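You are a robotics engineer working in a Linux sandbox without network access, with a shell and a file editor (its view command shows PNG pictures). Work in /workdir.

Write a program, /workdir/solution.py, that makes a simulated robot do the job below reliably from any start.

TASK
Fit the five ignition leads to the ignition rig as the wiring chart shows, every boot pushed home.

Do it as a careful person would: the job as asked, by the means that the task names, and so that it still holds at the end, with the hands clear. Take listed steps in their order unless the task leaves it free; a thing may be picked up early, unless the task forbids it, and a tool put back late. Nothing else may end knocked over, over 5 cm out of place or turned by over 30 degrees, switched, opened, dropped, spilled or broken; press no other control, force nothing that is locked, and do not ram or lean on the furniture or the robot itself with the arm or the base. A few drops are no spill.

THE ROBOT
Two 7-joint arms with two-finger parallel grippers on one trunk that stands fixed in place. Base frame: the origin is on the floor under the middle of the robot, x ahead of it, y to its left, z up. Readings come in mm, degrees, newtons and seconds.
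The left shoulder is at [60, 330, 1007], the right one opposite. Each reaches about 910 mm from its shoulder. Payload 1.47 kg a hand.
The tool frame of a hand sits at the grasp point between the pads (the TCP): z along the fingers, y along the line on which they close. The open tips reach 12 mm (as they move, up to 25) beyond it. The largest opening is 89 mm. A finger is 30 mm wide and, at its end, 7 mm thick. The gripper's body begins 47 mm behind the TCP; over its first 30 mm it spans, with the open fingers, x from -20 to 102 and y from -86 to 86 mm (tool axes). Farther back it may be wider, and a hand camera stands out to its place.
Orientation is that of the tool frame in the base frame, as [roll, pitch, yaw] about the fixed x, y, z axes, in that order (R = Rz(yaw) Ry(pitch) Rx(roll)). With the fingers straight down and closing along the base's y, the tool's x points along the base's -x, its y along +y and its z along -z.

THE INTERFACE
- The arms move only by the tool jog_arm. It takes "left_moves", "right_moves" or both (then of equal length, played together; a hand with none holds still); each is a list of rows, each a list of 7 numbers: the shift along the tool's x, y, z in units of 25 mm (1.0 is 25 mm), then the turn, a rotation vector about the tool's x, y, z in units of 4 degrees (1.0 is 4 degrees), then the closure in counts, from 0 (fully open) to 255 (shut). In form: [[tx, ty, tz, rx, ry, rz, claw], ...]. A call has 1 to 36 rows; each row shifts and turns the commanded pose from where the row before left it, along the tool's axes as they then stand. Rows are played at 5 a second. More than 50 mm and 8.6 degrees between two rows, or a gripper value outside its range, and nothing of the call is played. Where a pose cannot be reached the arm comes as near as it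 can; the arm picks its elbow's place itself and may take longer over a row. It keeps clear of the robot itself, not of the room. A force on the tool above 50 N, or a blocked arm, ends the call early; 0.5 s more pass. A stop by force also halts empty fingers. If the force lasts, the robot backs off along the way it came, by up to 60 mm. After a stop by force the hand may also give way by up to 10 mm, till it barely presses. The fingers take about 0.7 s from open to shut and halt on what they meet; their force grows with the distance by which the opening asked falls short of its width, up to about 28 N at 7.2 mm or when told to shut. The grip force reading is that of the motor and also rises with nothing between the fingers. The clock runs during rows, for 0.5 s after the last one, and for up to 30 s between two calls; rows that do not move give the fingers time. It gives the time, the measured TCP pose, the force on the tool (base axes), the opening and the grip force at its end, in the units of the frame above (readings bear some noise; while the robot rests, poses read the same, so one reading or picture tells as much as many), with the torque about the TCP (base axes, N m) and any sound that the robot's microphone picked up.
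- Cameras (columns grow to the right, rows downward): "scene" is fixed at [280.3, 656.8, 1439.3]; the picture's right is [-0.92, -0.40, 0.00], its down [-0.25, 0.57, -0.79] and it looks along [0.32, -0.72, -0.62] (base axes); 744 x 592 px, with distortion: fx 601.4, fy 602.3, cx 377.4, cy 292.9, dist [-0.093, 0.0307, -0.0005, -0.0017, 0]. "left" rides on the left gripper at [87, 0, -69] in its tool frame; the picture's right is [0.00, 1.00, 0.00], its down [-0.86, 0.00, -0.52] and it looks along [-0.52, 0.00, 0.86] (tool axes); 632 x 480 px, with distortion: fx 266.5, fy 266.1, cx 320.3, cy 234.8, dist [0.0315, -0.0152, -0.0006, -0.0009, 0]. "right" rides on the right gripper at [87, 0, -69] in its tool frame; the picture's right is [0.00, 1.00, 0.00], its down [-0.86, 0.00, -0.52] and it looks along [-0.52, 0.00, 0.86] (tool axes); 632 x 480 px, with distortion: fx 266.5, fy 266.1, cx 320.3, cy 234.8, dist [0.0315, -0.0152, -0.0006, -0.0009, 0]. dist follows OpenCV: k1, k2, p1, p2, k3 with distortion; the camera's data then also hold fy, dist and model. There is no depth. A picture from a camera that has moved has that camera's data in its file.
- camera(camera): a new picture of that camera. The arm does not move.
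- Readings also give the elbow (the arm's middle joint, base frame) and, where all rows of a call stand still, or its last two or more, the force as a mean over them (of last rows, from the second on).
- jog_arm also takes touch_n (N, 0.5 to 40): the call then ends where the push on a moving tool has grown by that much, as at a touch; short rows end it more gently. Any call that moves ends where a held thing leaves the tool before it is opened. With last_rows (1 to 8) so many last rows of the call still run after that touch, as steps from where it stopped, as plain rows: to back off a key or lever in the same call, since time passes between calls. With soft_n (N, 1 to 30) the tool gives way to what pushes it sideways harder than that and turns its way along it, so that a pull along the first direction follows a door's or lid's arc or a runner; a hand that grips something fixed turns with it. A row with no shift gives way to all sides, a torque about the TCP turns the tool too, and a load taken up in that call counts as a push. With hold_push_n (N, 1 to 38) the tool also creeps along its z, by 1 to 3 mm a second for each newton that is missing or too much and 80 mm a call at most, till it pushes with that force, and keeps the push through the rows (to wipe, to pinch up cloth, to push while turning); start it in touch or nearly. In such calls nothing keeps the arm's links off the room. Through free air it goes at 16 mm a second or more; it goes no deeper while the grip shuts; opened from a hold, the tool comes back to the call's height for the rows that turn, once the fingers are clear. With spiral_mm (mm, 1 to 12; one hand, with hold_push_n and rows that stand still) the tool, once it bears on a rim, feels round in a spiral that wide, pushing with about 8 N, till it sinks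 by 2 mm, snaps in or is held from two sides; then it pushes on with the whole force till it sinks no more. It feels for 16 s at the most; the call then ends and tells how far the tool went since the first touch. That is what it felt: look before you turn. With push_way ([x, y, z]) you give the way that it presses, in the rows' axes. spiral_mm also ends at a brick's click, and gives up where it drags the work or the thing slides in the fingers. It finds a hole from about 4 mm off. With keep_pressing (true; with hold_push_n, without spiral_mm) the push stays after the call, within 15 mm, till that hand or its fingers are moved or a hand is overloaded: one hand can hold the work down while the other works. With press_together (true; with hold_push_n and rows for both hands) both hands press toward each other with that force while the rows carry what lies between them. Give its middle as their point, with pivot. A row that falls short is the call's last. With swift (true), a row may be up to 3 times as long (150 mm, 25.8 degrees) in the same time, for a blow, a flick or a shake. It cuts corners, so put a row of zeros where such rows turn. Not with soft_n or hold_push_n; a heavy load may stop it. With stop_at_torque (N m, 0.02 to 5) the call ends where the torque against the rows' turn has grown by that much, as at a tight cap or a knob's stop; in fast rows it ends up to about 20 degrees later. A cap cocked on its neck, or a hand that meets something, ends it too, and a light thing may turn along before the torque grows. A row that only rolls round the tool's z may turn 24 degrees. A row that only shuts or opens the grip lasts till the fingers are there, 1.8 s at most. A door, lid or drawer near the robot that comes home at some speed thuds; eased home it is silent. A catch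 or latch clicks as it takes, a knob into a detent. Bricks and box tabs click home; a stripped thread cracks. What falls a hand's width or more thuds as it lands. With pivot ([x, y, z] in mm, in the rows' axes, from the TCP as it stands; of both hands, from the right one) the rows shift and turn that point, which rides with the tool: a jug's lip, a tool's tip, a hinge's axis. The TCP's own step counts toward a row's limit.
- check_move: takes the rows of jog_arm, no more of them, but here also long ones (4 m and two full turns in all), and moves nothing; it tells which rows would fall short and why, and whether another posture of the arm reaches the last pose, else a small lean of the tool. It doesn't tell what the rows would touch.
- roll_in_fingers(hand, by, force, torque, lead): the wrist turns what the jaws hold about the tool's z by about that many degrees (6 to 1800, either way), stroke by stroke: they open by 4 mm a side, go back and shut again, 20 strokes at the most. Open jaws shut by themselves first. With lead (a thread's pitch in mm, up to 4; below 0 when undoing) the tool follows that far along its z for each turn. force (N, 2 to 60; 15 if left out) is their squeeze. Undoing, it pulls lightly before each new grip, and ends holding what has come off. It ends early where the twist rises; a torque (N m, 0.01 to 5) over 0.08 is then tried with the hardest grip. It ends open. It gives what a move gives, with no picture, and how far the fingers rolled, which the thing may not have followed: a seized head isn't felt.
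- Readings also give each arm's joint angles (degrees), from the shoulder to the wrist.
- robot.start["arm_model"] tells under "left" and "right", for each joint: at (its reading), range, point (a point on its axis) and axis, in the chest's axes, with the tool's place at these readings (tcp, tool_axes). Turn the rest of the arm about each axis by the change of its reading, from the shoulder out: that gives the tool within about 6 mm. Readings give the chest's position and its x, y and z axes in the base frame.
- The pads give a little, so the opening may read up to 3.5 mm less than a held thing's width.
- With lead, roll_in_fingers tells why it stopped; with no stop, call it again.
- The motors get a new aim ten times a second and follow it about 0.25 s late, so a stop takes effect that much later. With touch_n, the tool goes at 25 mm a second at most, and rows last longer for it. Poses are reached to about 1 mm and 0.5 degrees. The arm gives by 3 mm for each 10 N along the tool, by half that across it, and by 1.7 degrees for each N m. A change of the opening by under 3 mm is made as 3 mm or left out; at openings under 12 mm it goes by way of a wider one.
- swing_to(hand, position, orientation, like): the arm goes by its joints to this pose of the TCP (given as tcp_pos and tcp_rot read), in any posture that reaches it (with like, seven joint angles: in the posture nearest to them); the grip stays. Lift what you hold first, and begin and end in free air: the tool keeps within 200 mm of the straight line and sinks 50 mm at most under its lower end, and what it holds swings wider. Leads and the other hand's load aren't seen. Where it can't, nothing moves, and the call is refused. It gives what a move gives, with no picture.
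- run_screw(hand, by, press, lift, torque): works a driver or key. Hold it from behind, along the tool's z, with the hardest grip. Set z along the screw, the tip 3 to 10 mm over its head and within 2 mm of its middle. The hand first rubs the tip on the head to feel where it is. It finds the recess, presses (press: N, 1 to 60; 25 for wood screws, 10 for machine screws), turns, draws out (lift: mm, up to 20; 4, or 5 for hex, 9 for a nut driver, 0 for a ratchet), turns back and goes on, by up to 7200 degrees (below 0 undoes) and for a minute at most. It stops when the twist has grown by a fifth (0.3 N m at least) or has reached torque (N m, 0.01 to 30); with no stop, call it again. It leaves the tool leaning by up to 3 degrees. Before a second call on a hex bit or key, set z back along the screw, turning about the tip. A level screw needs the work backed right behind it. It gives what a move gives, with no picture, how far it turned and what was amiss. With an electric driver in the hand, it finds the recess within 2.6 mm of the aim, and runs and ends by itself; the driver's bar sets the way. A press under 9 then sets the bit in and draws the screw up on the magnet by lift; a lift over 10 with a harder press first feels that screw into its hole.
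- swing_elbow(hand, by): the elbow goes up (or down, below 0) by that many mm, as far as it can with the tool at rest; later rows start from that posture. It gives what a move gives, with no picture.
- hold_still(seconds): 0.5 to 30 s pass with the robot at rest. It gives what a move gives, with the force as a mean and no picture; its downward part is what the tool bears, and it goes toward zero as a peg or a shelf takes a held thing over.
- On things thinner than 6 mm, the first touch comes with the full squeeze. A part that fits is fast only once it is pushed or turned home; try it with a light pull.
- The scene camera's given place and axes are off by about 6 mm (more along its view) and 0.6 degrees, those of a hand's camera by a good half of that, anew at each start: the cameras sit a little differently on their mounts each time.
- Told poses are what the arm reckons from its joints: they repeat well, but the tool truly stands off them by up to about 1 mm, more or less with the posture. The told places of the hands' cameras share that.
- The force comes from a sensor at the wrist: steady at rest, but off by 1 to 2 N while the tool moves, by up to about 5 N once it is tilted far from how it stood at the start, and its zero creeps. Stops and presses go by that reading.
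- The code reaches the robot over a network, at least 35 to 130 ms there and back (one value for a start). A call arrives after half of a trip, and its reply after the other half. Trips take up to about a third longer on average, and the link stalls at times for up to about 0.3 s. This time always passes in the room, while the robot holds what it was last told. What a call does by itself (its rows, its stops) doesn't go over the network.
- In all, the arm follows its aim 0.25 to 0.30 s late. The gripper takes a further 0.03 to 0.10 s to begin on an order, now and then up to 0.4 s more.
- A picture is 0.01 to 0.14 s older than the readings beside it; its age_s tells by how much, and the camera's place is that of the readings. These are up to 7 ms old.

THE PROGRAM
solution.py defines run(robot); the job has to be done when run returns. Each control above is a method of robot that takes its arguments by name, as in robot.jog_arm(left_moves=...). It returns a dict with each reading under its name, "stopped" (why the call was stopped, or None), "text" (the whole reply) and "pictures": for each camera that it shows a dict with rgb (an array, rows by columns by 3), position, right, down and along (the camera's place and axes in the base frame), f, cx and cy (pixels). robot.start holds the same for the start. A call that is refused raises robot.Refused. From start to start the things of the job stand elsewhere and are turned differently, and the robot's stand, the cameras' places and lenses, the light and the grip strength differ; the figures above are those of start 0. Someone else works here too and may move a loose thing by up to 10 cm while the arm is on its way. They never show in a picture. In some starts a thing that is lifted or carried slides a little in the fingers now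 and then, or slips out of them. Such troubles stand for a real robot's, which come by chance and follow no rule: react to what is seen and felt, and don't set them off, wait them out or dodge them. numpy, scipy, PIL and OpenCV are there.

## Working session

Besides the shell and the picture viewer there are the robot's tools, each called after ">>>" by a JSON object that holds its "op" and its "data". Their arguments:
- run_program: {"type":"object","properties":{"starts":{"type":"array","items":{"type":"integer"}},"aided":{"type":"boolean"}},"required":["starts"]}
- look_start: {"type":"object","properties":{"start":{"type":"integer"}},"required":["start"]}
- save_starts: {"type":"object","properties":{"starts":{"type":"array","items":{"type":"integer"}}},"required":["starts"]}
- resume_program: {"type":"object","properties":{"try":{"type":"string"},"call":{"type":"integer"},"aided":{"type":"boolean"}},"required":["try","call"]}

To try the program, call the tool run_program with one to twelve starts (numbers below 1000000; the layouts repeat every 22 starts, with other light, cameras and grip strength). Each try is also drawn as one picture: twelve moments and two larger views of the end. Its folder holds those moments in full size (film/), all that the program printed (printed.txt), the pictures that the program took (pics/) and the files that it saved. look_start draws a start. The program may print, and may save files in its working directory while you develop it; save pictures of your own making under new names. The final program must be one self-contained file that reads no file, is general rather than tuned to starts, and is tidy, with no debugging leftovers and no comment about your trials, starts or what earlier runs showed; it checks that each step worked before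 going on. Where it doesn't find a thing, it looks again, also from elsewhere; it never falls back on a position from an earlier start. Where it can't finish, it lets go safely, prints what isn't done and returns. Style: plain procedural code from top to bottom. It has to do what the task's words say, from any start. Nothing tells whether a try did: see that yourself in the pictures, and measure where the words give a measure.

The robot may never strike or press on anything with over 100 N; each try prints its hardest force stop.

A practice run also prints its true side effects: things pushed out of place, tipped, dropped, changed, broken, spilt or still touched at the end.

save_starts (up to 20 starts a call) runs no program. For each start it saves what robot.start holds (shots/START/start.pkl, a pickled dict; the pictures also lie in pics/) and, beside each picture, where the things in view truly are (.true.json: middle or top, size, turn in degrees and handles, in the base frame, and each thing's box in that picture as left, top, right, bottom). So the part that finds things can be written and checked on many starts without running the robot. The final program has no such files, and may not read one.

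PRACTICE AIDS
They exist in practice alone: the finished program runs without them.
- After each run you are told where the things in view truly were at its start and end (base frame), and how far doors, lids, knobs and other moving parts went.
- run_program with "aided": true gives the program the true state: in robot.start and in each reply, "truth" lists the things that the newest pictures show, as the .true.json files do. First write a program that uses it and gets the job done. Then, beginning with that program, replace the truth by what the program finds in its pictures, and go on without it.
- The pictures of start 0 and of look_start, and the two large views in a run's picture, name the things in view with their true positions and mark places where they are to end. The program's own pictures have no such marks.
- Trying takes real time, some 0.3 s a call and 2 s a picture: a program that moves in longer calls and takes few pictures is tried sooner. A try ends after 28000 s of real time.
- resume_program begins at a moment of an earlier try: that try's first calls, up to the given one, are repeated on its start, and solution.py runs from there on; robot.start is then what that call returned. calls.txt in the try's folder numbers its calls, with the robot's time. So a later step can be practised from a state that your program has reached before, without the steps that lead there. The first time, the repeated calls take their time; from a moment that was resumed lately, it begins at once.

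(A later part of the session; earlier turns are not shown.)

```bash
cd /workdir && cat src/j_run.py src/z_dev.py
```

```text
# ---------------------------------------------------------------- the job

def loose_leads(job, views):
    """The leads that have a boot lying on the bench."""
    shares = bench_map(views)
    boots = [boot for boot in find_boots(shares)
             if not (boot.centre[0] > -50.0 and abs(direction(boot.heading)[0]) > 0.85
                     and any(abs(boot.centre[1] - SOCKETS[socket]) < 35.0 for socket in job.seated))]
    job.heights = height_map(job, shares, boots)
    leads = pair_up(shares, boots)
    for lead in leads:
        lead.buried = buried_length(shares, lead, leads)
    return leads


def covered_sides(lead, loops):
    """The sides on which a lead's boot lies under these loops. The blue lead's left end may, as it can be drawn out."""
    return {side for side, boot in lead.ends.items()
            if under_loops(boot.centre, loops) > 0.0 and (lead.colour, side) != ("blue", "left")}


def clearing_shift(job, lead, bad_sides, loops):
    if lead.colour == "blue":
        return best_shift_of(job, lead, {"left"}, RED_SOCKETS)
    return best_shift_of(job, lead, bad_sides, loops)


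def red_choices(job, sockets, leads):
    """Things (cost, shift, grasps) that could be done next toward fitting a red lead, the topmost first.

    A lead is fitted once both its boots can be taken and its loop will cover no other boot; until then leads are shifted.
    """
    loops = job.seated | set(sockets.values())
    covered = [(lead, clearing_shift(job, lead, covered_sides(lead, loops), loops)) for lead in leads if covered_sides(lead, loops)]
    reds = [lead for lead in leads if lead.colour == "red"]
    for lead in leads:
        burden = min(lead.buried / 3.0, 4.0) - lead.path[:, 0].mean() / 100.0
        if lead.colour == "blue":
            if lead.path[-1, 1] > -350.0 and any(distances(points_of(lead), points_of(red)).min() < 14.0 for red in reds):
                shift = clearing_shift(job, lead, {"left"}, loops)
                yield burden - 0.7 + 0.15 * shift.cost + 0.5 * job.shifts, shift, None
            continue
        grasps = fitting_grasps(job, lead, sockets)
        shifts = [shift for other, shift in covered if other is not lead]
        burden += len(shifts)
        if len(grasps) == 2:
            yield burden + 4.0 * len(shifts), None, grasps
        else:
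            shifts = [best_shift_of(job, lead, set(HANDS) - set(grasps), loops)]
        for shift in shifts:
            yield burden + 0.15 * shift.cost + 0.5 * job.shifts, shift, None


def start_red(job, sockets, leads):
    choices = list(red_choices(job, sockets, leads))  #DEV
    for c in choices: log('   CHOICE', round(c[0], 1), *(['fit', c[2]['left'].part.centre[:2]] if c[2] else ['shift', round(c[1].cost, 1)] + ([c[1].grasp.part.centre[:2], c[1].place[:2]] if c[1].cost < np.inf else [])))  #DEV
    cost, shift, grasps = min(choices, key=lambda choice: choice[0], default=(np.inf, None, None))  #DEV
    cost, shift, grasps = min(red_choices(job, sockets, leads), key=lambda choice: choice[0], default=(np.inf, None, None))  #FINAL
    if cost == np.inf:
        raise Setback("no red lead can be taken")
    if grasps:
        fit_red(job, sockets, grasps)
    else:
        shift_lead(job, shift)


def start_blue(job, sockets, leads):
    """Draw the blue lead out to the right of the red loops, and from there plug its left end into the distributor."""
    for lead in leads:
        grasp = fitting_grasps(job, lead, sockets).get("left")
        if grasp and under_loops(grasp.part.centre, job.seated) < (10.0 if job.shifts < 3 else np.inf):
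            return fit_blue(job, sockets["left"], grasp)
        shift = clearing_shift(job, lead, {"left"}, job.seated)
        if shift.cost < np.inf:
            return shift_lead(job, shift)
    raise Setback("the blue lead cannot be taken")


def finish_lead(job, colour, sockets, leads):
    """Fit the loose end of a lead whose other end is in. If that keeps failing, unplug the lead and lay it out afresh."""
    fixed, side = HANDS if sockets["left"] in job.seated else HANDS[::-1]
    job.tries[sockets[side]] += 1
    for lead in leads:
        boot = next(iter(lead.ends.values()))
        if len(lead.ends) == 1 and boot.kind == kind_for(sockets[side]) and job.tries[sockets[side]] <= 5:
            grasps = fitting_grasps(job, lead, dict.fromkeys(HANDS, sockets[side]))
            if grasps:
                return fit_red(job, sockets, grasps) if colour == "red" else fit_blue(job, sockets[side], *grasps.values())
            shift = best_shift_of(job, lead, set(lead.ends), job.seated, anchor=sockets[fixed])
            if shift.cost < np.inf:
                return shift_lead(job, shift)
    log('   UNPLUG', sockets[fixed])  #DEV
    take_seated(job, hand_for(colour, fixed), sockets[fixed], colour)
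    job.snapped.discard(sockets[fixed])
    job.tries[sockets[side]] = 0
    put_away(job, hand_for(colour, fixed))


def next_step(job, plan):
    """Look at everything and do the next thing that is needed. False if nothing is left to do."""
    views = survey(job)
    for colour, sockets in plan:
        for side, socket in sockets.items():
            out = standing_out(views, socket) if socket in job.seated else None
            if socket in job.seated: log('   OUT', socket, out)  #DEV
            if out is None:
                job.seated.discard(socket)
                job.snapped.discard(socket)
            elif (out > 2.0 or socket not in job.snapped) and job.pushes[socket] < 2:
                log('   REPUSH', socket, out)  #DEV
                job.pushes[socket] += 1
                take_seated(job, hand_for(colour, side), socket, colour, max(out, 0.0))
                push_home(job, hand_for(colour, side), socket)
                release(job, hand_for(colour, side))
                return True
    for colour, sockets in plan:
        fitted = len(job.seated & set(sockets.values()))
        if fitted < 2:
            leads = loose_leads(job, views)
            log('STEP', colour, *sockets.values(), fitted, 't', job.reading['t']); log_leads(job, leads)  #DEV
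            if fitted:
                finish_lead(job, colour, sockets, [lead for lead in leads if lead.colour == colour])
            elif colour == "red":
                start_red(job, sockets, leads)
            else:
                start_blue(job, sockets, [lead for lead in leads if lead.colour == colour])
            return True
    return False


def let_go(job):
    while job.held:
        try:
            put_away(job, min(job.held))
        except Setback:
            continue


def run(robot):
    job = SimpleNamespace(robot=robot, reading=robot.start, rig=(FIRST_GUESS, np.eye(3)), held={}, seated=set(), snapped=set(),
                          opening={hand: FULL_OPENING for hand in HANDS}, camera_error={hand: np.zeros(6) for hand in HANDS},
                          heights=None, failures=[], snaps=0, shifts=0, tries=Counter(), pushes=Counter())
    calibrate(job, find_rig(job))
    wiring = sorted(read_chart(job), key=lambda pair: SOCKETS[pair[1]])
    plan = [("red", {"left": cylinder, "right": tower}) for tower, cylinder in wiring] + [("blue", {"left": "middle", "right": "coil"})]
    for step in range(18):
        try:
            if not next_step(job, plan):
                break
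        except Setback as setback:
            log('SETBACK', setback); job.notes = getattr(job, 'notes', []) + [str(setback)[:40]]  #DEV
            let_go(job)
    print(step, 'steps; missing', sorted(set(SOCKETS) - job.snapped), getattr(job, 'notes', ''))  #DEV


def log(*a):
    with open('log.txt', 'a') as f:
        with np.printoptions(precision=1, suppress=True, linewidth=200):
            print(*a, file=f)


def callers(depth, count=4):
    import sys
    f = sys._getframe(depth); names = []
    while f is not None and len(names) < count:
        if f.f_code.co_name not in ('play', 'try_move', 'move', 'nudge', '<module>', '<listcomp>', 'take_picture', 'look'):
            names.append(f.f_code.co_name)
        f = f.f_back
    return names


def trace(job, rows, options):
    r = job.reading
    job.calls = getattr(job, 'calls', 0) + 1
    extra = [l[:200] for l in r['text'].split('\n') if not l.startswith(('t:', 'left_', 'right_', 'chest', 'stopped')) and 'joints allow' not in l]
    parts = []
    for hand in rows:
        p, a = pose_of(job, hand)
        e = Rotation.from_matrix(a @ np.diag([-1., 1, -1])).as_euler('ZXY', degrees=True)
        parts += [hand[0].upper(), p, np.array([e[0], -e[2], e[1]]), 'F', force_on(job, hand), 'w', r[hand + '_width'], 'J', np.rint(r[hand + '_joint angles']).astype(int)]
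    log('  #%d' % job.calls, r['t'], callers(2, 1)[0], *parts, (r['stopped'] or '')[11:90], extra or '')


def keep(job, hand, reply):
    import pickle
    job.count = getattr(job, 'count', 0) + 1
    job.calls = getattr(job, 'calls', 0) + 1
    names = callers(2)
    p = dict(reply['pictures'][hand]); p['rgb'] = cv2.imencode('.png', p['rgb'])[1]
    pickle.dump(dict(cam=hand, picture=p, truth=reply.get('truth'), reading={k: v for k, v in job.reading.items() if k not in ('pictures', 'truth')},
                     error=job.camera_error[hand], rig=job.rig, held=dict(job.held), seated=sorted(job.seated),
                     tag=' '.join(names)), open('snap%03d.pkl' % job.count, 'wb'))
    log('  #%d pic' % job.calls, job.count, hand, names[:2])
    job.truth = reply.get('truth')
    return reply['pictures'][hand]


def true_boot(job, near):
    t = job.truth
    if not t:
        return None
    t = t['things'] if isinstance(t, dict) else t
    boots = [dict(b, c=relative(job.rig, (np.array(b['centre'], float), np.eye(3)))[0]) for b in t if 'boot' in b['name']]
    return min(boots, key=lambda b: length(b['c'] - near)) if boots else None


def log_truth(job, tag, boot):
    b = true_boot(job, boot.centre)
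    if b:
        log('   TRUTH', tag, boot.kind.radius, 'est', boot.centre, round(boot.heading, 1), round(boot.pitch, 1), 'err(along,across,z)',
            (boot.centre - b['c']) @ turn_about_z(boot.heading), 'yaw', b['yaw'], 'tilt', b['tilt'])


def log_held(job, hand, tag):
    take_picture(job, hand)
    place, axes = pose_of(job, hand)
    g = job.held[hand]
    b = true_boot(job, place + axes @ g.offset)
    if b:
        log('   HELD', tag, hand, 'assumed', g.offset, g.lean, 'true-assumed', (b['c'] - place) @ axes - g.offset, 'yaw', b['yaw'], 'tilt', b['tilt'])


def log_leads(job, leads):
    for lead in leads:
        log('   LEAD', lead.colour, 'bur', round(lead.buried), *[(h[0], b.centre[:2].round().tolist(), int(b.heading)) for h, b in lead.ends.items()])
```

```bash
cd /workdir && cat src/c_rig.py src/d_chart.py src/e_leads.py
```

```text
# ---------------------------------------------------------------- seeing the rig

def find_cap(view):
    """Where the rig's origin lies, judged by the distributor's round orange cap; None if that is not in view."""
    points = grid(np.arange(-240.0, 260.0, 3.0), np.arange(-340.0, 360.0, 3.0), [CAP_CENTRE[2]])
    red, green, blue = np.moveaxis(sample(view.rgb, project(view, points)) / bench_colour(view), -1, 0)
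    orange = (red > 1.3 * green) & (red < 3.3 * green) & (red > 0.55) & (green < 1.9 * blue)
    x, y = np.mgrid[-63:64:3, -63:64:3]
    cap, around = np.hypot(x, y) < 38, (np.hypot(x, y) > 48) & (np.hypot(x, y) < 63) & (x > -10)
    score = cv2.filter2D(orange.astype(np.float32), -1, (cap / cap.sum() - around / around.sum()).astype(np.float32))
    return points[np.unravel_index(score.argmax(), score.shape)] - CAP_CENTRE if score.max() > 0.5 else None


def ring_match(view, socket, reach, cell):
    """How well the light ring round a socket's mouth fits at shifts (y, z) of up to reach."""
    inner, outer = (6.1, 7.4) if socket.isdigit() else (4.0, 5.2)
    half, shifts = int((outer + 2.5) / cell), int(reach / cell)
    radius = np.hypot(*np.mgrid[-half:half + 1, -half:half + 1]) * cell
    disc = (radius < outer + 2.5).astype(np.float32)
    pattern = blurred(np.select([radius < inner, radius < outer], [0.1, 1.0], 0.3), 0.45 / cell)
    pattern = disc * (pattern - np.average(pattern, weights=disc))
    span = np.arange(-half - shifts, half + shifts + 1) * cell
    patch = sample(view.rgb, project(view, grid([0.0], SOCKETS[socket] + span, span)))
    grey = np.sqrt(patch[..., 1:].astype(np.float32).mean(-1) + 5.0)
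    product, total, squares = (cv2.matchTemplate(image, kernel, cv2.TM_CCORR) for image, kernel in
                               ((grey, pattern / np.linalg.norm(pattern)), (grey, disc), (grey * grey, disc)))
    return product / np.sqrt(np.maximum(squares - total * total / disc.sum(), 0.02 * disc.sum()))


def best_shift(match, cell):
    peak = np.array(np.unravel_index(match.argmax(), match.shape))
    return np.r_[0.0, (peak - (len(match) - 1) / 2) * cell]


def find_rings(picture, error, rig, depths, headings=(0.0,)):
    """Pixels of the socket rings in a picture, and the rig's pose as this picture alone suggests it."""
    sockets = [s for s in SOCKETS if in_picture(view_of(picture, error, rig), mouth(s), 25)]
    if not sockets:
        return {}, rig
    best, best_rig = -1.0, rig
    for depth, heading in itertools.product(depths, headings):
        trial = compose(rig, (depth * AHEAD, turn_about_z(heading)))
        view = view_of(picture, error, trial)
        total = sum(np.maximum(cv2.dilate(ring_match(view, s, 22.0, 0.6), np.ones((3, 3))), 0) ** 3 for s in sockets)
        if total.max() > best:
            best, best_rig = total.max(), compose(trial, (best_shift(total, 0.6), np.eye(3)))
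    view, rings = view_of(picture, error, best_rig), {}
    for socket in sockets:
        match = ring_match(view, socket, 3.0, 0.2)
        if match.max() > 0.72 and np.abs(best_shift(match, 0.2)).max() < 2.9:
            rings[socket] = project(view, mouth(socket) + best_shift(match, 0.2))
    return rings, best_rig


def adjust(job, sightings):
    """Fit the rig's pose and the cameras' mounting errors to the rings seen. Gives the usual miss in pixels."""
    spread = np.tile([4.0, 4.0, 6.0, 0.4, 0.4, 0.4], 2)

    def misses(x):
        rows = []
        for hand, picture, rings in sightings:
            view = view_of(picture, x[4:10] if hand == "left" else x[10:], (x[:3], turn_about_z(x[3])))
            rows += [project(view, mouth(s)) - pixel for s, pixel in rings.items()]
        return np.r_[np.ravel(rows) / 0.5, x[4:] / spread]

    start = np.r_[job.rig[0], heading_of(job.rig[1] @ AHEAD), job.camera_error["left"], job.camera_error["right"]]
    fit = least_squares(misses, start, loss="soft_l1", f_scale=1.5)
    job.rig = fit.x[:3], turn_about_z(fit.x[3])
    job.camera_error = {"left": fit.x[4:10], "right": fit.x[10:]}
    return 0.5 * float(np.median(np.abs(fit.fun[:-12])))


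def kind_for(socket):
    return LONG if socket.isdigit() else SHORT


def standing_out(views, socket):
    """How far the boot in a socket stands out beyond home, judged by where its cable begins; None if there is none."""
    kind, view = kind_for(socket), min(views, key=lambda view: length(view.place - mouth(socket)))
    body = mouth(socket) + grid(np.arange(-28.0, -15.0), np.arange(-6.0, 7.0), [4.0])
    if sample(view.shares, project(view, body))[..., BROWN].mean() < 0.2:
        return None
    outs = np.arange(-8.0, 20.0, 0.25)
    top = mouth(socket) + CABLE.radius * unit((view.place - mouth(socket)) * [0.0, 1.0, 1.0])
    line = top + grid(kind.tail - kind.front - outs, [-1.5, 0.0, 1.5], [0.0])
    colours = sample(view.rgb, project(view, line)).mean(1)
    change = length(colours - colours[:12].mean(0))
    return outs[np.argmax(change > 0.5 * change.max())]


def level_stretches(view, heading):
    """The ends (left, right) of the level red lines on a chart that stands behind the rig, turned by heading."""
    cell = 0.5
    sheet = grid([0.0], np.arange(380.0, -380.0, -cell), np.arange(80.0, -170.0, -cell)).transpose(1, 0, 2)
    axes = Rotation.from_euler("ZY", [heading, CHART_LEAN], degrees=True).as_matrix()
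    pixels = project(view, CHART_CENTRE + sheet @ axes.T)
    red, green, blue = np.moveaxis(sample(view.rgb, pixels) / bench_colour(view), -1, 0).astype(np.float32)
    paper = cv2.morphologyEx(blue, cv2.MORPH_CLOSE, np.ones((15, 1)))
    ink = (paper > 0.7) & (green < 0.85 * paper) & (red > 1.25 * green) & (green < 1.3 * blue)
    level = cv2.morphologyEx(ink.astype(np.uint8), cv2.MORPH_OPEN, np.ones((1, 17)))
    level = cv2.morphologyEx(level, cv2.MORPH_CLOSE, np.ones((1, 29)))
    if 'save' in globals(): save('dbg%d' % heading, (level * 155 + ink * 100).astype(np.uint8))  #DEV
    return [(x * cell, (x + width) * cell) for x, y, width, height, _ in cv2.connectedComponentsWithStats(level)[2][1:]
            if width * cell > 45 and height < 10 + 0.08 * width and ink[y:y + height, x:x + width].any(0).mean() > 0.85]


def wiring_in(view):
    """The pairs (tower, cylinder) that the chart's red wires join, or None if they cannot be made out.

    Each wire drops from a cylinder, runs level and rises to a tower. The chart is drawn to scale, so the ends
    of the level stretches have to be spaced like the sockets.
    """
    places = np.array([SOCKETS[socket] for socket in "1234ABCD"])
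    for heading in (0.0, 7.0, -7.0, 14.0, -14.0):
        wires = level_stretches(view, heading)
        if len(wires) != 4:
            continue
        ends = np.sort(np.ravel(wires))
        miss = np.abs(np.polyval(np.polyfit(ends, places, 1), ends) - places).max()
        pairs = ["1234ABCD"[np.sum(ends < right)] + "1234ABCD"[np.sum(ends < left)] for left, right in wires]
        log('chart', heading, round(miss, 1), pairs)  #DEV
        if miss < 9.0 and all(tower.isalpha() and cylinder.isdigit() for tower, cylinder in pairs):
            return sorted(map(tuple, pairs))
    return None


# ---------------------------------------------------------------- seeing the leads

def bench_map(views):
    """The colour shares on the bench as seen from above, each cell from the camera that is nearest over it."""
    points = grid(MAP_X, MAP_Y, [MAP_HEIGHT])
    shares, nearest = np.zeros(points.shape[:2] + (6,), np.float32), np.full(points.shape[:2], np.inf)
    for view in views:
        distance = np.where(in_picture(view, points, 2), length(points - view.place), np.inf)
        shares[distance < nearest] = sample(view.shares, project(view, points))[distance < nearest]
        nearest = np.minimum(distance, nearest)
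    return shares


def cells_of(points):
    """Row and column of points on the map of the bench."""
    return (np.clip(np.rint(points[..., 0] - MAP_X[0]), 0, len(MAP_X) - 1).astype(int),
            np.clip(np.rint(points[..., 1] - MAP_Y[0]), 0, len(MAP_Y) - 1).astype(int))


def patch_mean(image, centres, headings, alongs, acrosses):
    """The mean of a map over points that are laid out along and across each heading from its centre."""
    offsets = grid(alongs, acrosses, [0.0]).reshape(-1, 3)
    points = (centres[..., None, :] + offsets[:, :1] * direction(headings)[..., None, :]
              + offsets[:, 1:2] * direction(headings + 90.0)[..., None, :])
    return image[cells_of(points)].mean(-1)


def boot_scores(shares, kind, centres, headings):
    """How much the map looks like a boot of this kind at each place, up to about 1."""
    brown, cable = shares[..., BROWN], shares[..., RED] + shares[..., BLUE]
    body = np.linspace(kind.rear + 2, kind.front - 2, 7)
    nose = np.linspace(kind.front + 3, kind.front + 10, 3)
    neck = np.linspace(kind.tail + 2, kind.rear - 5, 2)
    brass = patch_mean(shares[..., BRASS], centres, headings, nose, [-1.5, 1.5])
    return (0.55 * patch_mean(brown, centres, headings, body, np.linspace(2.5 - kind.radius, kind.radius - 2.5, 3))
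            + 0.12 * patch_mean(brown, centres, headings, neck, [-1.5, 1.5])
            + 0.18 * patch_mean(cable, centres, headings, kind.tail - np.array([3.0, 6.0, 10.0]), [-1.0, 1.0])
            + 0.15 * (brass if kind == SHORT else 1.0 - 2.0 * brass)
            - 0.25 * patch_mean(brown, centres, headings, nose, [-4.0, 0.0, 4.0])
            - 0.15 * patch_mean(brown, centres, headings, neck, [-7.5, 7.5])
            - 0.3 * patch_mean(brown, centres, headings, body, [-kind.radius - 2.5, kind.radius + 2.5]))


def find_boots(shares):
    """The loose boots on a map of the bench."""
    points = grid(MAP_X, MAP_Y, [MAP_HEIGHT])
    solid = (cv2.blur(shares[..., BROWN], (9, 9)) > 0.4) & (cv2.blur(shares[..., BROWN], (51, 51)) < 0.7)
    solid &= (points[..., 0] < 5.0) | (points[..., 1] < -190.0) | (points[..., 1] > 395.0)
    centres, headings = points[::2, ::2][solid[::2, ::2]], np.arange(-180.0, 180.0, 6.0)
    scores = np.array([[boot_scores(shares, kind, centres, np.full(len(centres), heading)) for heading in headings]
                       for kind in (LONG, SHORT)])
    boots = []
    while scores.size and scores.max() > 0.62:
        kind, heading, centre = np.unravel_index(scores.argmax(), scores.shape)
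        boot = SimpleNamespace(kind=(LONG, SHORT)[kind], centre=centres[centre].copy(), heading=headings[heading], pitch=0.0)
        boot.centre[2] = BENCH + boot.kind.radius
        behind = boot.kind.tail - np.arange(2.0, 26.0)
        boot.colour = max(CHANNEL, key=lambda colour: patch_mean(
            shares[..., CHANNEL[colour]], boot.centre, boot.heading, behind, [-1.0, 1.0]))
        boot.score = scores.max()  #DEV
        boots.append(boot)
        along, across, _ = ((centres - boot.centre) @ turn_about_z(boot.heading)).T
        scores[..., (along > boot.kind.tail) & (along < boot.kind.tip) & (np.abs(across) < 11)] = 0.0
    return boots


def point_on(boot, along):
    return boot.centre + along * direction(boot.heading, boot.pitch)


def tail_of(boot):
    return point_on(boot, boot.kind.tail)


def trace_cable(shares, boot, others):
    """Follow a boot's cable along its shine. Gives the best way (cost, path) to each of the other boots, or to none."""
    wanted, own = CABLE_LENGTH[boot.colour], shares[..., CHANNEL[boot.colour]]
    covered = np.clip(blurred(shares[..., :4].sum(-1), 1.3) - own, 0.0, 1.0)
    toll = 0.8 - 0.4 * own - 0.4 * shares[..., SHINE[boot.colour]] - 0.55 * covered
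    bends = np.array([0.0, -3.5, 3.5, -8.0, 8.0, -14.0, 14.0])
    paths = tail_of(boot) + np.arange(-2.0, 3.0)[:, None, None] * direction(boot.heading + 90.0)
    headings, costs, ways = np.full(5, boot.heading + 180.0), np.zeros(5), [(np.inf, None)] * len(others)
    for count in range(1, int(wanted / PATH_STEP) + (10 if others else 1)):
        headings = (headings[:, None] + bends).ravel()
        ends = np.repeat(paths[:, -1], len(bends), 0) + PATH_STEP * direction(headings)
        costs = (costs[:, None] + (bends / 25.0) ** 2).ravel() + toll[cells_of(ends)]
        lacking = distances(ends, np.array([tail_of(other) for other in others])) + count * PATH_STEP - wanted if others else 0.0
        order = np.argsort(costs + (np.maximum(lacking, 0.0) / 10.0) ** 2)
        states = np.c_[ends[:, :2] / 2.0, headings / 10.0].round() @ [1e6, 1e3, 1.0]
        best = order[np.sort(np.unique(states[order], return_index=True)[1])[:1000]]
        paths = np.concatenate([paths[best // len(bends)], ends[best, None]], 1)
        headings, costs = headings[best], costs[best]
        for index, other in enumerate(others):
            totals = (costs + ((count * PATH_STEP - wanted) / 8.0) ** 2 + (length(paths[:, -1] - tail_of(other)) / 5.0) ** 2
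                      + (wrap(headings - other.heading) / 25.0) ** 2)
            if totals.min() < ways[index][0]:
                ways[index] = totals.min(), paths[totals.argmin()]
    return ways or [(costs[0], paths[0])]


def pair_up(shares, boots):
    """Group the boots into leads, each with its ends by their side and the path of its cable from left to right."""
    red = [boot for boot in boots if boot.colour == "red"]
    blue = sorted((boot for boot in boots if boot.colour == "blue" and boot.kind == SHORT), key=lambda boot: -boot.centre[1])
    split = 1 if len(blue) > 1 else sum(boot.heading > 0.0 for boot in blue)
    leads = []
    for lefts, rights in (([b for b in red if b.kind == LONG], [b for b in red if b.kind == SHORT]), (blue[:split], blue[split:])):
        ways = [[trace_cable(shares, left, [right])[0] for right in rights] for left in lefts]
        costs = np.array([[min(cost, 60.0) for cost, _ in row] for row in ways]).reshape(len(lefts), len(rights))
        pairs = [(row, column) for row, column in zip(*linear_sum_assignment(costs)) if costs[row, column] < 60.0]
        for row, column in pairs:
            leads.append(SimpleNamespace(colour=lefts[row].colour, ends={"left": lefts[row], "right": rights[column]},
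                                         path=ways[row][column][1]))
            leads[-1].cost = costs[row, column]  #DEV
        for side, ends, paired in (("left", lefts, [row for row, _ in pairs]), ("right", rights, [column for _, column in pairs])):
            leads += [SimpleNamespace(colour=boot.colour, ends={side: boot}, path=trace_cable(shares, boot, [])[0][1][::int(SIDE[side])])
                      for index, boot in enumerate(ends) if index not in paired]
    return leads


def points_of(lead):
    """Points all along a lead, its boots included."""
    boots = [point_on(boot, np.arange(boot.kind.tail, boot.kind.tip, PATH_STEP)[:, None]) for boot in lead.ends.values()]
    return np.vstack([lead.path] + boots)


def distances(points, others):
    """How far each point lies from the nearest of the others, as seen from above."""
    return length(points[:, None, :2] - others[None, :, :2]).min(1)


def buried_length(shares, lead, leads):
    """How much of a lead's cable is hidden or shaded by the other leads; little for the one that lies on top."""
    dull = ramp(-shares[..., SHINE[lead.colour]][cells_of(lead.path)], -0.85, -0.4)
    near = [distances(lead.path, points_of(other)) < 13.0 for other in leads if other is not lead]
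    return PATH_STEP * np.sum(dull * np.any(near, 0))


def outline(view, boot):
    """Points just inside and just outside the outline of a boot's brown rubber, as this view sees it."""
    kind, axis = boot.kind, direction(boot.heading, boot.pitch)
    across = unit(np.cross(axis, view.place - boot.centre))
    facing = np.cross(across, axis)
    sides = [(along, kind.radius - 0.5) for along in np.linspace(kind.rear + 2, kind.front - 2, 8)]
    sides += [(kind.tail + 2.5, 4.0), (kind.tail + 6.0, 4.3)]
    arcs = [(kind.front, kind.radius - 0.5, angle, 1.0) for angle in np.radians([-50, -33, -17, 0, 17, 33, 50])]
    arcs += [(kind.tail, CABLE.radius, angle, -1.0) for angle in np.radians([-40, -20, 0, 20, 40])]
    rows = [(along * axis + sign * radius * across, sign * across) for along, radius in sides for sign in (-1, 1)]
    rows += [(along * axis + radius * (np.cos(angle) * facing + np.sin(angle) * across), sign * axis)
             for along, radius, angle, sign in arcs]
    points, normals = map(np.array, zip(*rows))
    return boot.centre + np.stack([points - 1.2 * normals, points + 1.2 * normals])


def refine_boot(views, boot):
    """The boot's pose that fits its outline best in all these views, with the quality of that fit up to 1."""
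    def placed(x):
        return SimpleNamespace(kind=boot.kind, colour=boot.colour, centre=boot.centre + x[:3],
                               heading=boot.heading + 2.0 * x[3], pitch=boot.pitch + 2.0 * x[4])

    def misfit(x, images):
        total = 0.0
        for view, image in zip(views, images):
            inside, outside = sample(image, project(view, outline(view, placed(x))))
            total += np.mean(inside - outside) / len(views)
        return 0.0005 * (x[2] ** 2 + x[4] ** 2) - total

    x = np.zeros(5)
    for sigma, reach in ((3.0, 3.0), (0.8, 1.0)):
        images = [blurred(view.shares[..., BROWN], sigma) for view in views]
        fit = minimize(misfit, x, args=(images,), method="Nelder-Mead",
                       options={"initial_simplex": np.vstack([x, x + reach * np.eye(5)]), "xatol": 0.05, "fatol": 0.001})
        x = fit.x
    return placed(x), -fit.fun
```

```bash
cd /workdir && ls dev runs | head -150; cat dev/t32.py dev/t33.py dev/t34.py dev/lib.py dev/pushes.py dev/sumlog.sh
```

```text
dev:
E25.pkl
base.py
crop.py
e1.py
e2.py
e3.py
e4.py
e5.py
e6.py
e7.py
e7b.py
held_016.pkl
layouts.pkl
layouts2.pkl
lib.py
mont.py
pics.py
pushes.py
sheet.py
sumlog.sh
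surv_016.pkl
surveys.py
t1.py
t10.py
t11.py
t12.py
t13.py
t14.py
t15.py
t16.py
t17.py
t18.py
t19.py
t2.py
t20.py
t21.py
t22.py
t23.py
t24.py
t25.py
t26.py
t27.py
t28.py
t3.py
t30.py
t31.py
t32.py
t33.py
t34.py
t35.py
t36.py
t4.py
t5.py
t6.py
t7.py
t8.py
t9.py
u.py
views.pkl

runs:
003_start3
004_start3
005_start3
006_start3
007_start25
008_start44
008_start57
008_start61
009_start44
009_start61
010_start45
010_start46
010_start47
010_start48
010_start49
010_start50
010_start51
010_start52
010_start53
010_start54
011_start55
011_start56
011_start57
011_start58
011_start59
011_start60
011_start62
011_start63
011_start64
011_start65
012_start47
013_start53
013_start56
014_start47
014_start48
014_start53
014_start56
014_start57
014_start65
015_start48
016_start66
016_start67
016_start68
016_start69
016_start70
016_start71
016_start72
016_start73
016_start74
016_start75
016_start76
016_start77
# collect the pictures of held boots with their true pose in the tool's frame
from lib import *
import re
out=[]
for d in sorted(glob.glob('/workdir/runs/%s_start*'%sys.argv[1])):
    run=os.path.basename(d); lines=open(d+'/log.txt').read().split('\n')
    for i,l in enumerate(lines):
        if 'HELD' not in l: continue
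        n=int(lines[i-1].split()[2]); s=snap(run,n); hand=s['cam']; g=s['held'][hand]
        job=SimpleNamespace(reading=s['reading'],rig=s['rig']); pose=pose_of(job,hand)
        b=min([t for t in s['things'] if 'boot' in t['name']],key=lambda t:length(t['c']-pose[0]-pose[1]@g.offset))
        out.append(SimpleNamespace(run=run,n=n,tag=l.split()[1],hand=hand,grasp=g,pose=pose,view=s['view'],true=(b['c']-pose[0])@pose[1],tilt=b['tilt'],yaw=b['yaw'],c=b['c']))
        out[-1].view.shares=out[-1].view.shares.astype(np.float16)
print(b, s['reading'])
pickle.dump(out,open('/workdir/dev/held_%s.pkl'%sys.argv[1],'wb')); print(len(out))
strips=[]
for h in sorted(out,key=lambda h:(h.grasp.turn,h.grasp.part.kind.radius,h.tag)):
    if h.tag!='before': continue
    pts=h.pose[0]+grid(np.arange(50,-85,-0.3),np.arange(-2,2.1,0.5),[18.])@h.pose[1].T
    strips.append(sample(h.view.rgb,project(h.view,pts))); strips.append(strips[-1][:,:1]*0+80)
save('m1',(255*(np.hstack(strips)/255.)**0.6).astype(np.uint8))
from lib import *
H=pickle.load(open('/workdir/dev/held_016.pkl','rb'))
def in_plane(grasp,centre,lean,along,up):
    ahead=direction(180.0,lean)*(-1 if grasp.turn else 1)
    return centre+np.multiply.outer(along,ahead)+np.multiply.outer(up,direction(180.0,lean-90.0))
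def edges(h):
    g=h.grasp;kind=g.part.kind
    alongs=np.arange(kind.tail-22,kind.tip+42,0.25)
    line=in_plane(g,g.offset,g.lean,alongs,0*alongs)[:,None]+np.arange(-1.5,1.6,0.75)[:,None]*LEFT
    px=project(h.view,h.pose[0]+line@h.pose[1].T)
    col=sample(h.view.rgb.astype(np.float32),px).mean(1)
    slope=np.gradient(cv2.GaussianBlur(col,(1,0),2.5),axis=0)
    ch=0 if g.part.colour=='red' else 2
    tail=np.argmin(slope[:,ch]*(alongs<kind.rear+10))
    front=np.argmax(slope[:,1]*(alongs>0)*(alongs<kind.tip+15))
    tip=np.argmin(slope[:,1]*(alongs>alongs[front])*(alongs<alongs[front]+30))
    return px[[tail,front,tip],2]
def marks(g):
    k=g.part.kind; r=3.6 if k==SHORT else 5.2
    return (np.array([k.tail,k.front,k.tip]), np.array([4.0,r,-r]) if g.turn else np.array([3.5,k.radius-0.5,r]))
def predicted(h,centre,lean):
    return project(h.view,h.pose[0]+in_plane(h.grasp,centre,lean,*marks(h.grasp))@h.pose[1].T)
if __name__=='__main__':
  groups={}
  for h in H:
    g=h.grasp
    # true lean in tool frame
    tl=tool_angles(h.hand,h.pose[1])[1]
    pitch=h.tilt-90
    lean=(tl+pitch) if g.turn else (tl-pitch)
    h.lean=lean
    e=edges(h)[:,1]-predicted(h,h.true*[1,0,1],lean)[:,1]
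    groups.setdefault((g.turn,g.part.kind.radius,abs(pitch)>3),[]).append(e)
    if np.abs(e).max()>5: print(h.run,h.n,h.tag,h.tilt,h.yaw,e)
  for k,v in groups.items(): print(k,len(v),np.median(v,0),np.std(v,0), np.std(np.diff(v,axis=1),0))
from t33 import *
import t33
def marks(g):
    k=g.part.kind; r=3.4 if k==SHORT else 4.8
    return (np.array([k.tail,k.front,k.tip-(2.5 if g.turn else 0)]), np.array([4.0,r,-r] if g.turn else [3.5,k.radius-0.5,r]))
t33.marks=marks
res=[];E={}
for h in H:
    if h.tag!='before': continue
    g=h.grasp; tl=tool_angles(h.hand,h.pose[1])[1]; pitch=h.tilt-90
    lean=(tl+pitch) if g.turn else (tl-pitch)
    seen=edges(h)[:,1]
    E.setdefault((g.turn,g.part.kind.radius),[]).append(seen-predicted(h,h.true*[1,0,1],lean)[:,1])
    def placed(x):
        l=g.lean+x[2]
        return in_plane(g,in_plane(g,g.offset,g.lean,g.along,0.)+[x[0],0,x[1]],l,-g.along,0.),l
    f=least_squares(lambda x:np.r_[(predicted(h,*placed(x))[:,1]-seen)/0.5,x/[1.2,1.0,10.]],np.zeros(3))
    c,l=placed(f.x)
    tip=lambda c,l: in_plane(g,c,l,g.part.kind.tip,0.)
    res.append([pitch,l-lean,*(tip(c,l)-tip(h.true,lean))[[0,2]],*(tip(g.offset,g.lean)-tip(h.true,lean))[[0,2]],f.cost,g.turn,g.part.kind.radius,*f.x])
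res=np.array(res)
for k,v in E.items(): print(k,len(v),np.median(v,0),np.std(v,0), np.std(np.diff(v,axis=1),0))
for turn,r in ((0,8),(0,9),(180,8)):
    for big in (0,1):
        m=(res[:,7]==turn)&(res[:,8]==r)&((abs(res[:,0])>2)==big)
        if m.any(): print(turn,r,big,m.sum(),'mean',res[m,1:7].mean(0),'std',res[m,1:7].std(0))
print(res[(abs(res[:,0])>2)|(res[:,6]>3)])
import sys,glob,pickle,os,time
sys.path.insert(0,'/workdir/dev')
import numpy as np,cv2
np.set_printoptions(precision=2,suppress=True,linewidth=170)
for _f in sorted(glob.glob('/workdir/src/[a-y]_*.py')):
    exec(compile(open(_f).read(),_f,'exec'),globals())
def trace(*a,**k): pass
def log(*a): pass
def log_truth(*a,**k): pass
def rundir(run): return sorted(glob.glob(f'/workdir/runs/{run}'))[-1]
def snap(run,n): return _ld(f'{rundir(run)}/snap{n:03d}.pkl')
def _ld(f):
    r=pickle.load(open(f,'rb')); r['picture']['rgb']=cv2.imdecode(r['picture']['rgb'],1); r['file']=f
    if r['rig'] is None: r['rig']=(np.array([640.,-65,798]),0.)
    if np.ndim(r['rig'][1])==0: r['rig']=(r['rig'][0],turn_about_z(r['rig'][1]))
    v=r['view']=view_of(r['picture'],r['error'],r['rig']); v.shares=colour_shares(v.rgb,bench_colour(v))
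    t=r.get('truth'); r['things']=(t['things'] if isinstance(t,dict) else t) or []
    for t in r['things']:
        if 'centre' in t: t['c']=relative(r['rig'],(np.array(t['centre'],float),np.eye(3)))[0]
    return r
def snaps(run,tag=''):
    return [_ld(f) for f in sorted(glob.glob(rundir(run)+'/snap*.pkl')) if tag in pickle.load(open(f,'rb'))['tag']]
def save(name,im): cv2.imwrite('/workdir/v/'+name+'.png',np.ascontiguousarray(im[:,:,::-1]) if im.ndim==3 else im)
def tile(ims,cols):
    W=max(i.shape[1] for i in ims);H=max(i.shape[0] for i in ims)
    ims=[np.pad(i if i.ndim==3 else np.dstack([i]*3),((0,H-i.shape[0]+2),(0,W-i.shape[1]+2),(0,0))) for i in ims]
    while len(ims)%cols: ims.append(ims[0]*0)
    return np.vstack([np.hstack(ims[i:i+cols]) for i in range(0,len(ims),cols)])
def layout_dir(L):
    return [d for d in sorted(glob.glob(f'/workdir/runs/*_start{44+L}')) if os.path.basename(d)[:3] in ('009','010','011')][0].split('/')[-1]
def truth_boots(ss):
    return list({tuple(t['centre']):t for s in ss for t in s['things'] if 'boot' in t['name']}.values())
def rgb_map(views):
    P=grid(MAP_X,MAP_Y,[MAP_HEIGHT]); best=np.full(P.shape[:2],1e9); im=np.zeros(P.shape,np.uint8)
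    for v in views:
        d=np.where(in_picture(v,P,2),length(P-v.place),2e9); m=d<best; best[m]=d[m]
        im[m]=np.clip(sample(v.rgb,project(v,P))[m]/bench_colour(v)*170,0,255)
    return im
def px(p): return (int(round(p[1]-MAP_Y[0])),int(round(p[0]-MAP_X[0])))
PAL=[(0,255,0),(255,255,0),(0,255,255),(255,0,255),(255,255,255),(0,0,0),(255,140,0),(120,0,255),(0,120,0),(0,0,120)]
def draw_leads(im,leads):
    for l,c in zip(leads,PAL*2):
        cv2.polylines(im,[np.array([px(p) for p in l.path])],False,c,2)
        for b in l.ends.values(): cv2.line(im,px(tail_of(b)),px(point_on(b,b.kind.tip)),c,3); cv2.circle(im,px(b.centre),5 if b.kind==LONG else 3,c,-1)
    return im
def upright(im,text='',sc=1.0):
    im=cv2.resize(np.ascontiguousarray(im[::-1,::-1]),None,fx=sc,fy=sc,interpolation=cv2.INTER_AREA if sc<1 else cv2.INTER_CUBIC)
    cv2.putText(im,text,(5,18),0,0.55,(0,255,0),2); return im
lib_ld=_ld
# compact view of each push: run [socket]
import re,sys,glob
def nums(s): return [float(x) for x in re.findall(r'-?\d+\.?\d*',s)]
for f in sorted(glob.glob('/workdir/runs/%s/log.txt'%sys.argv[1])):
    out=[];pose=None;held=''
    for l in open(f):
        m=re.match(r'\s+#(\d+) ([\d.]+) (\w+) ([LR]) (\[[^]]*\]) (\[[^]]*\]) F (\[[^]]*\])',l)
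        if m: pose=nums(m[5]);ang=nums(m[6]);snap='snap' in l; pop='pop' in l
        if m and (snap or pop): out.append('SNAP' if snap else 'POP')
        if l.strip().startswith('push '):
            v=nums(l); out.append('%.0f/%.1f(%.0f,%.0f)'%(v[0],pose[2],-v[1],v[3]))
        if 'HELD' in l: held=l[l.index('true-assumed')+13:].strip()
        if 'INSERT' in l or 'MISSED' in l or ('SETBACK' in l):
            if len(sys.argv)<3 or any(' %s '%s in l for s in sys.argv[2:]) or 'SETBACK' in l:
                print(f[-15:-8],l.strip()[:40],'|',held,'|',' '.join(out))
            out=[]
#!/bin/bash
# usage: sumlog run
grep -E "^STEP|SETBACK|SHIFT|INSERT|MISSED|TAUT|UNPLUG|REFUSED" /workdir/runs/$1/log.txt | sed -E "s/\{'left': //; s/'right': //" | cut -c1-${2:-130}
```

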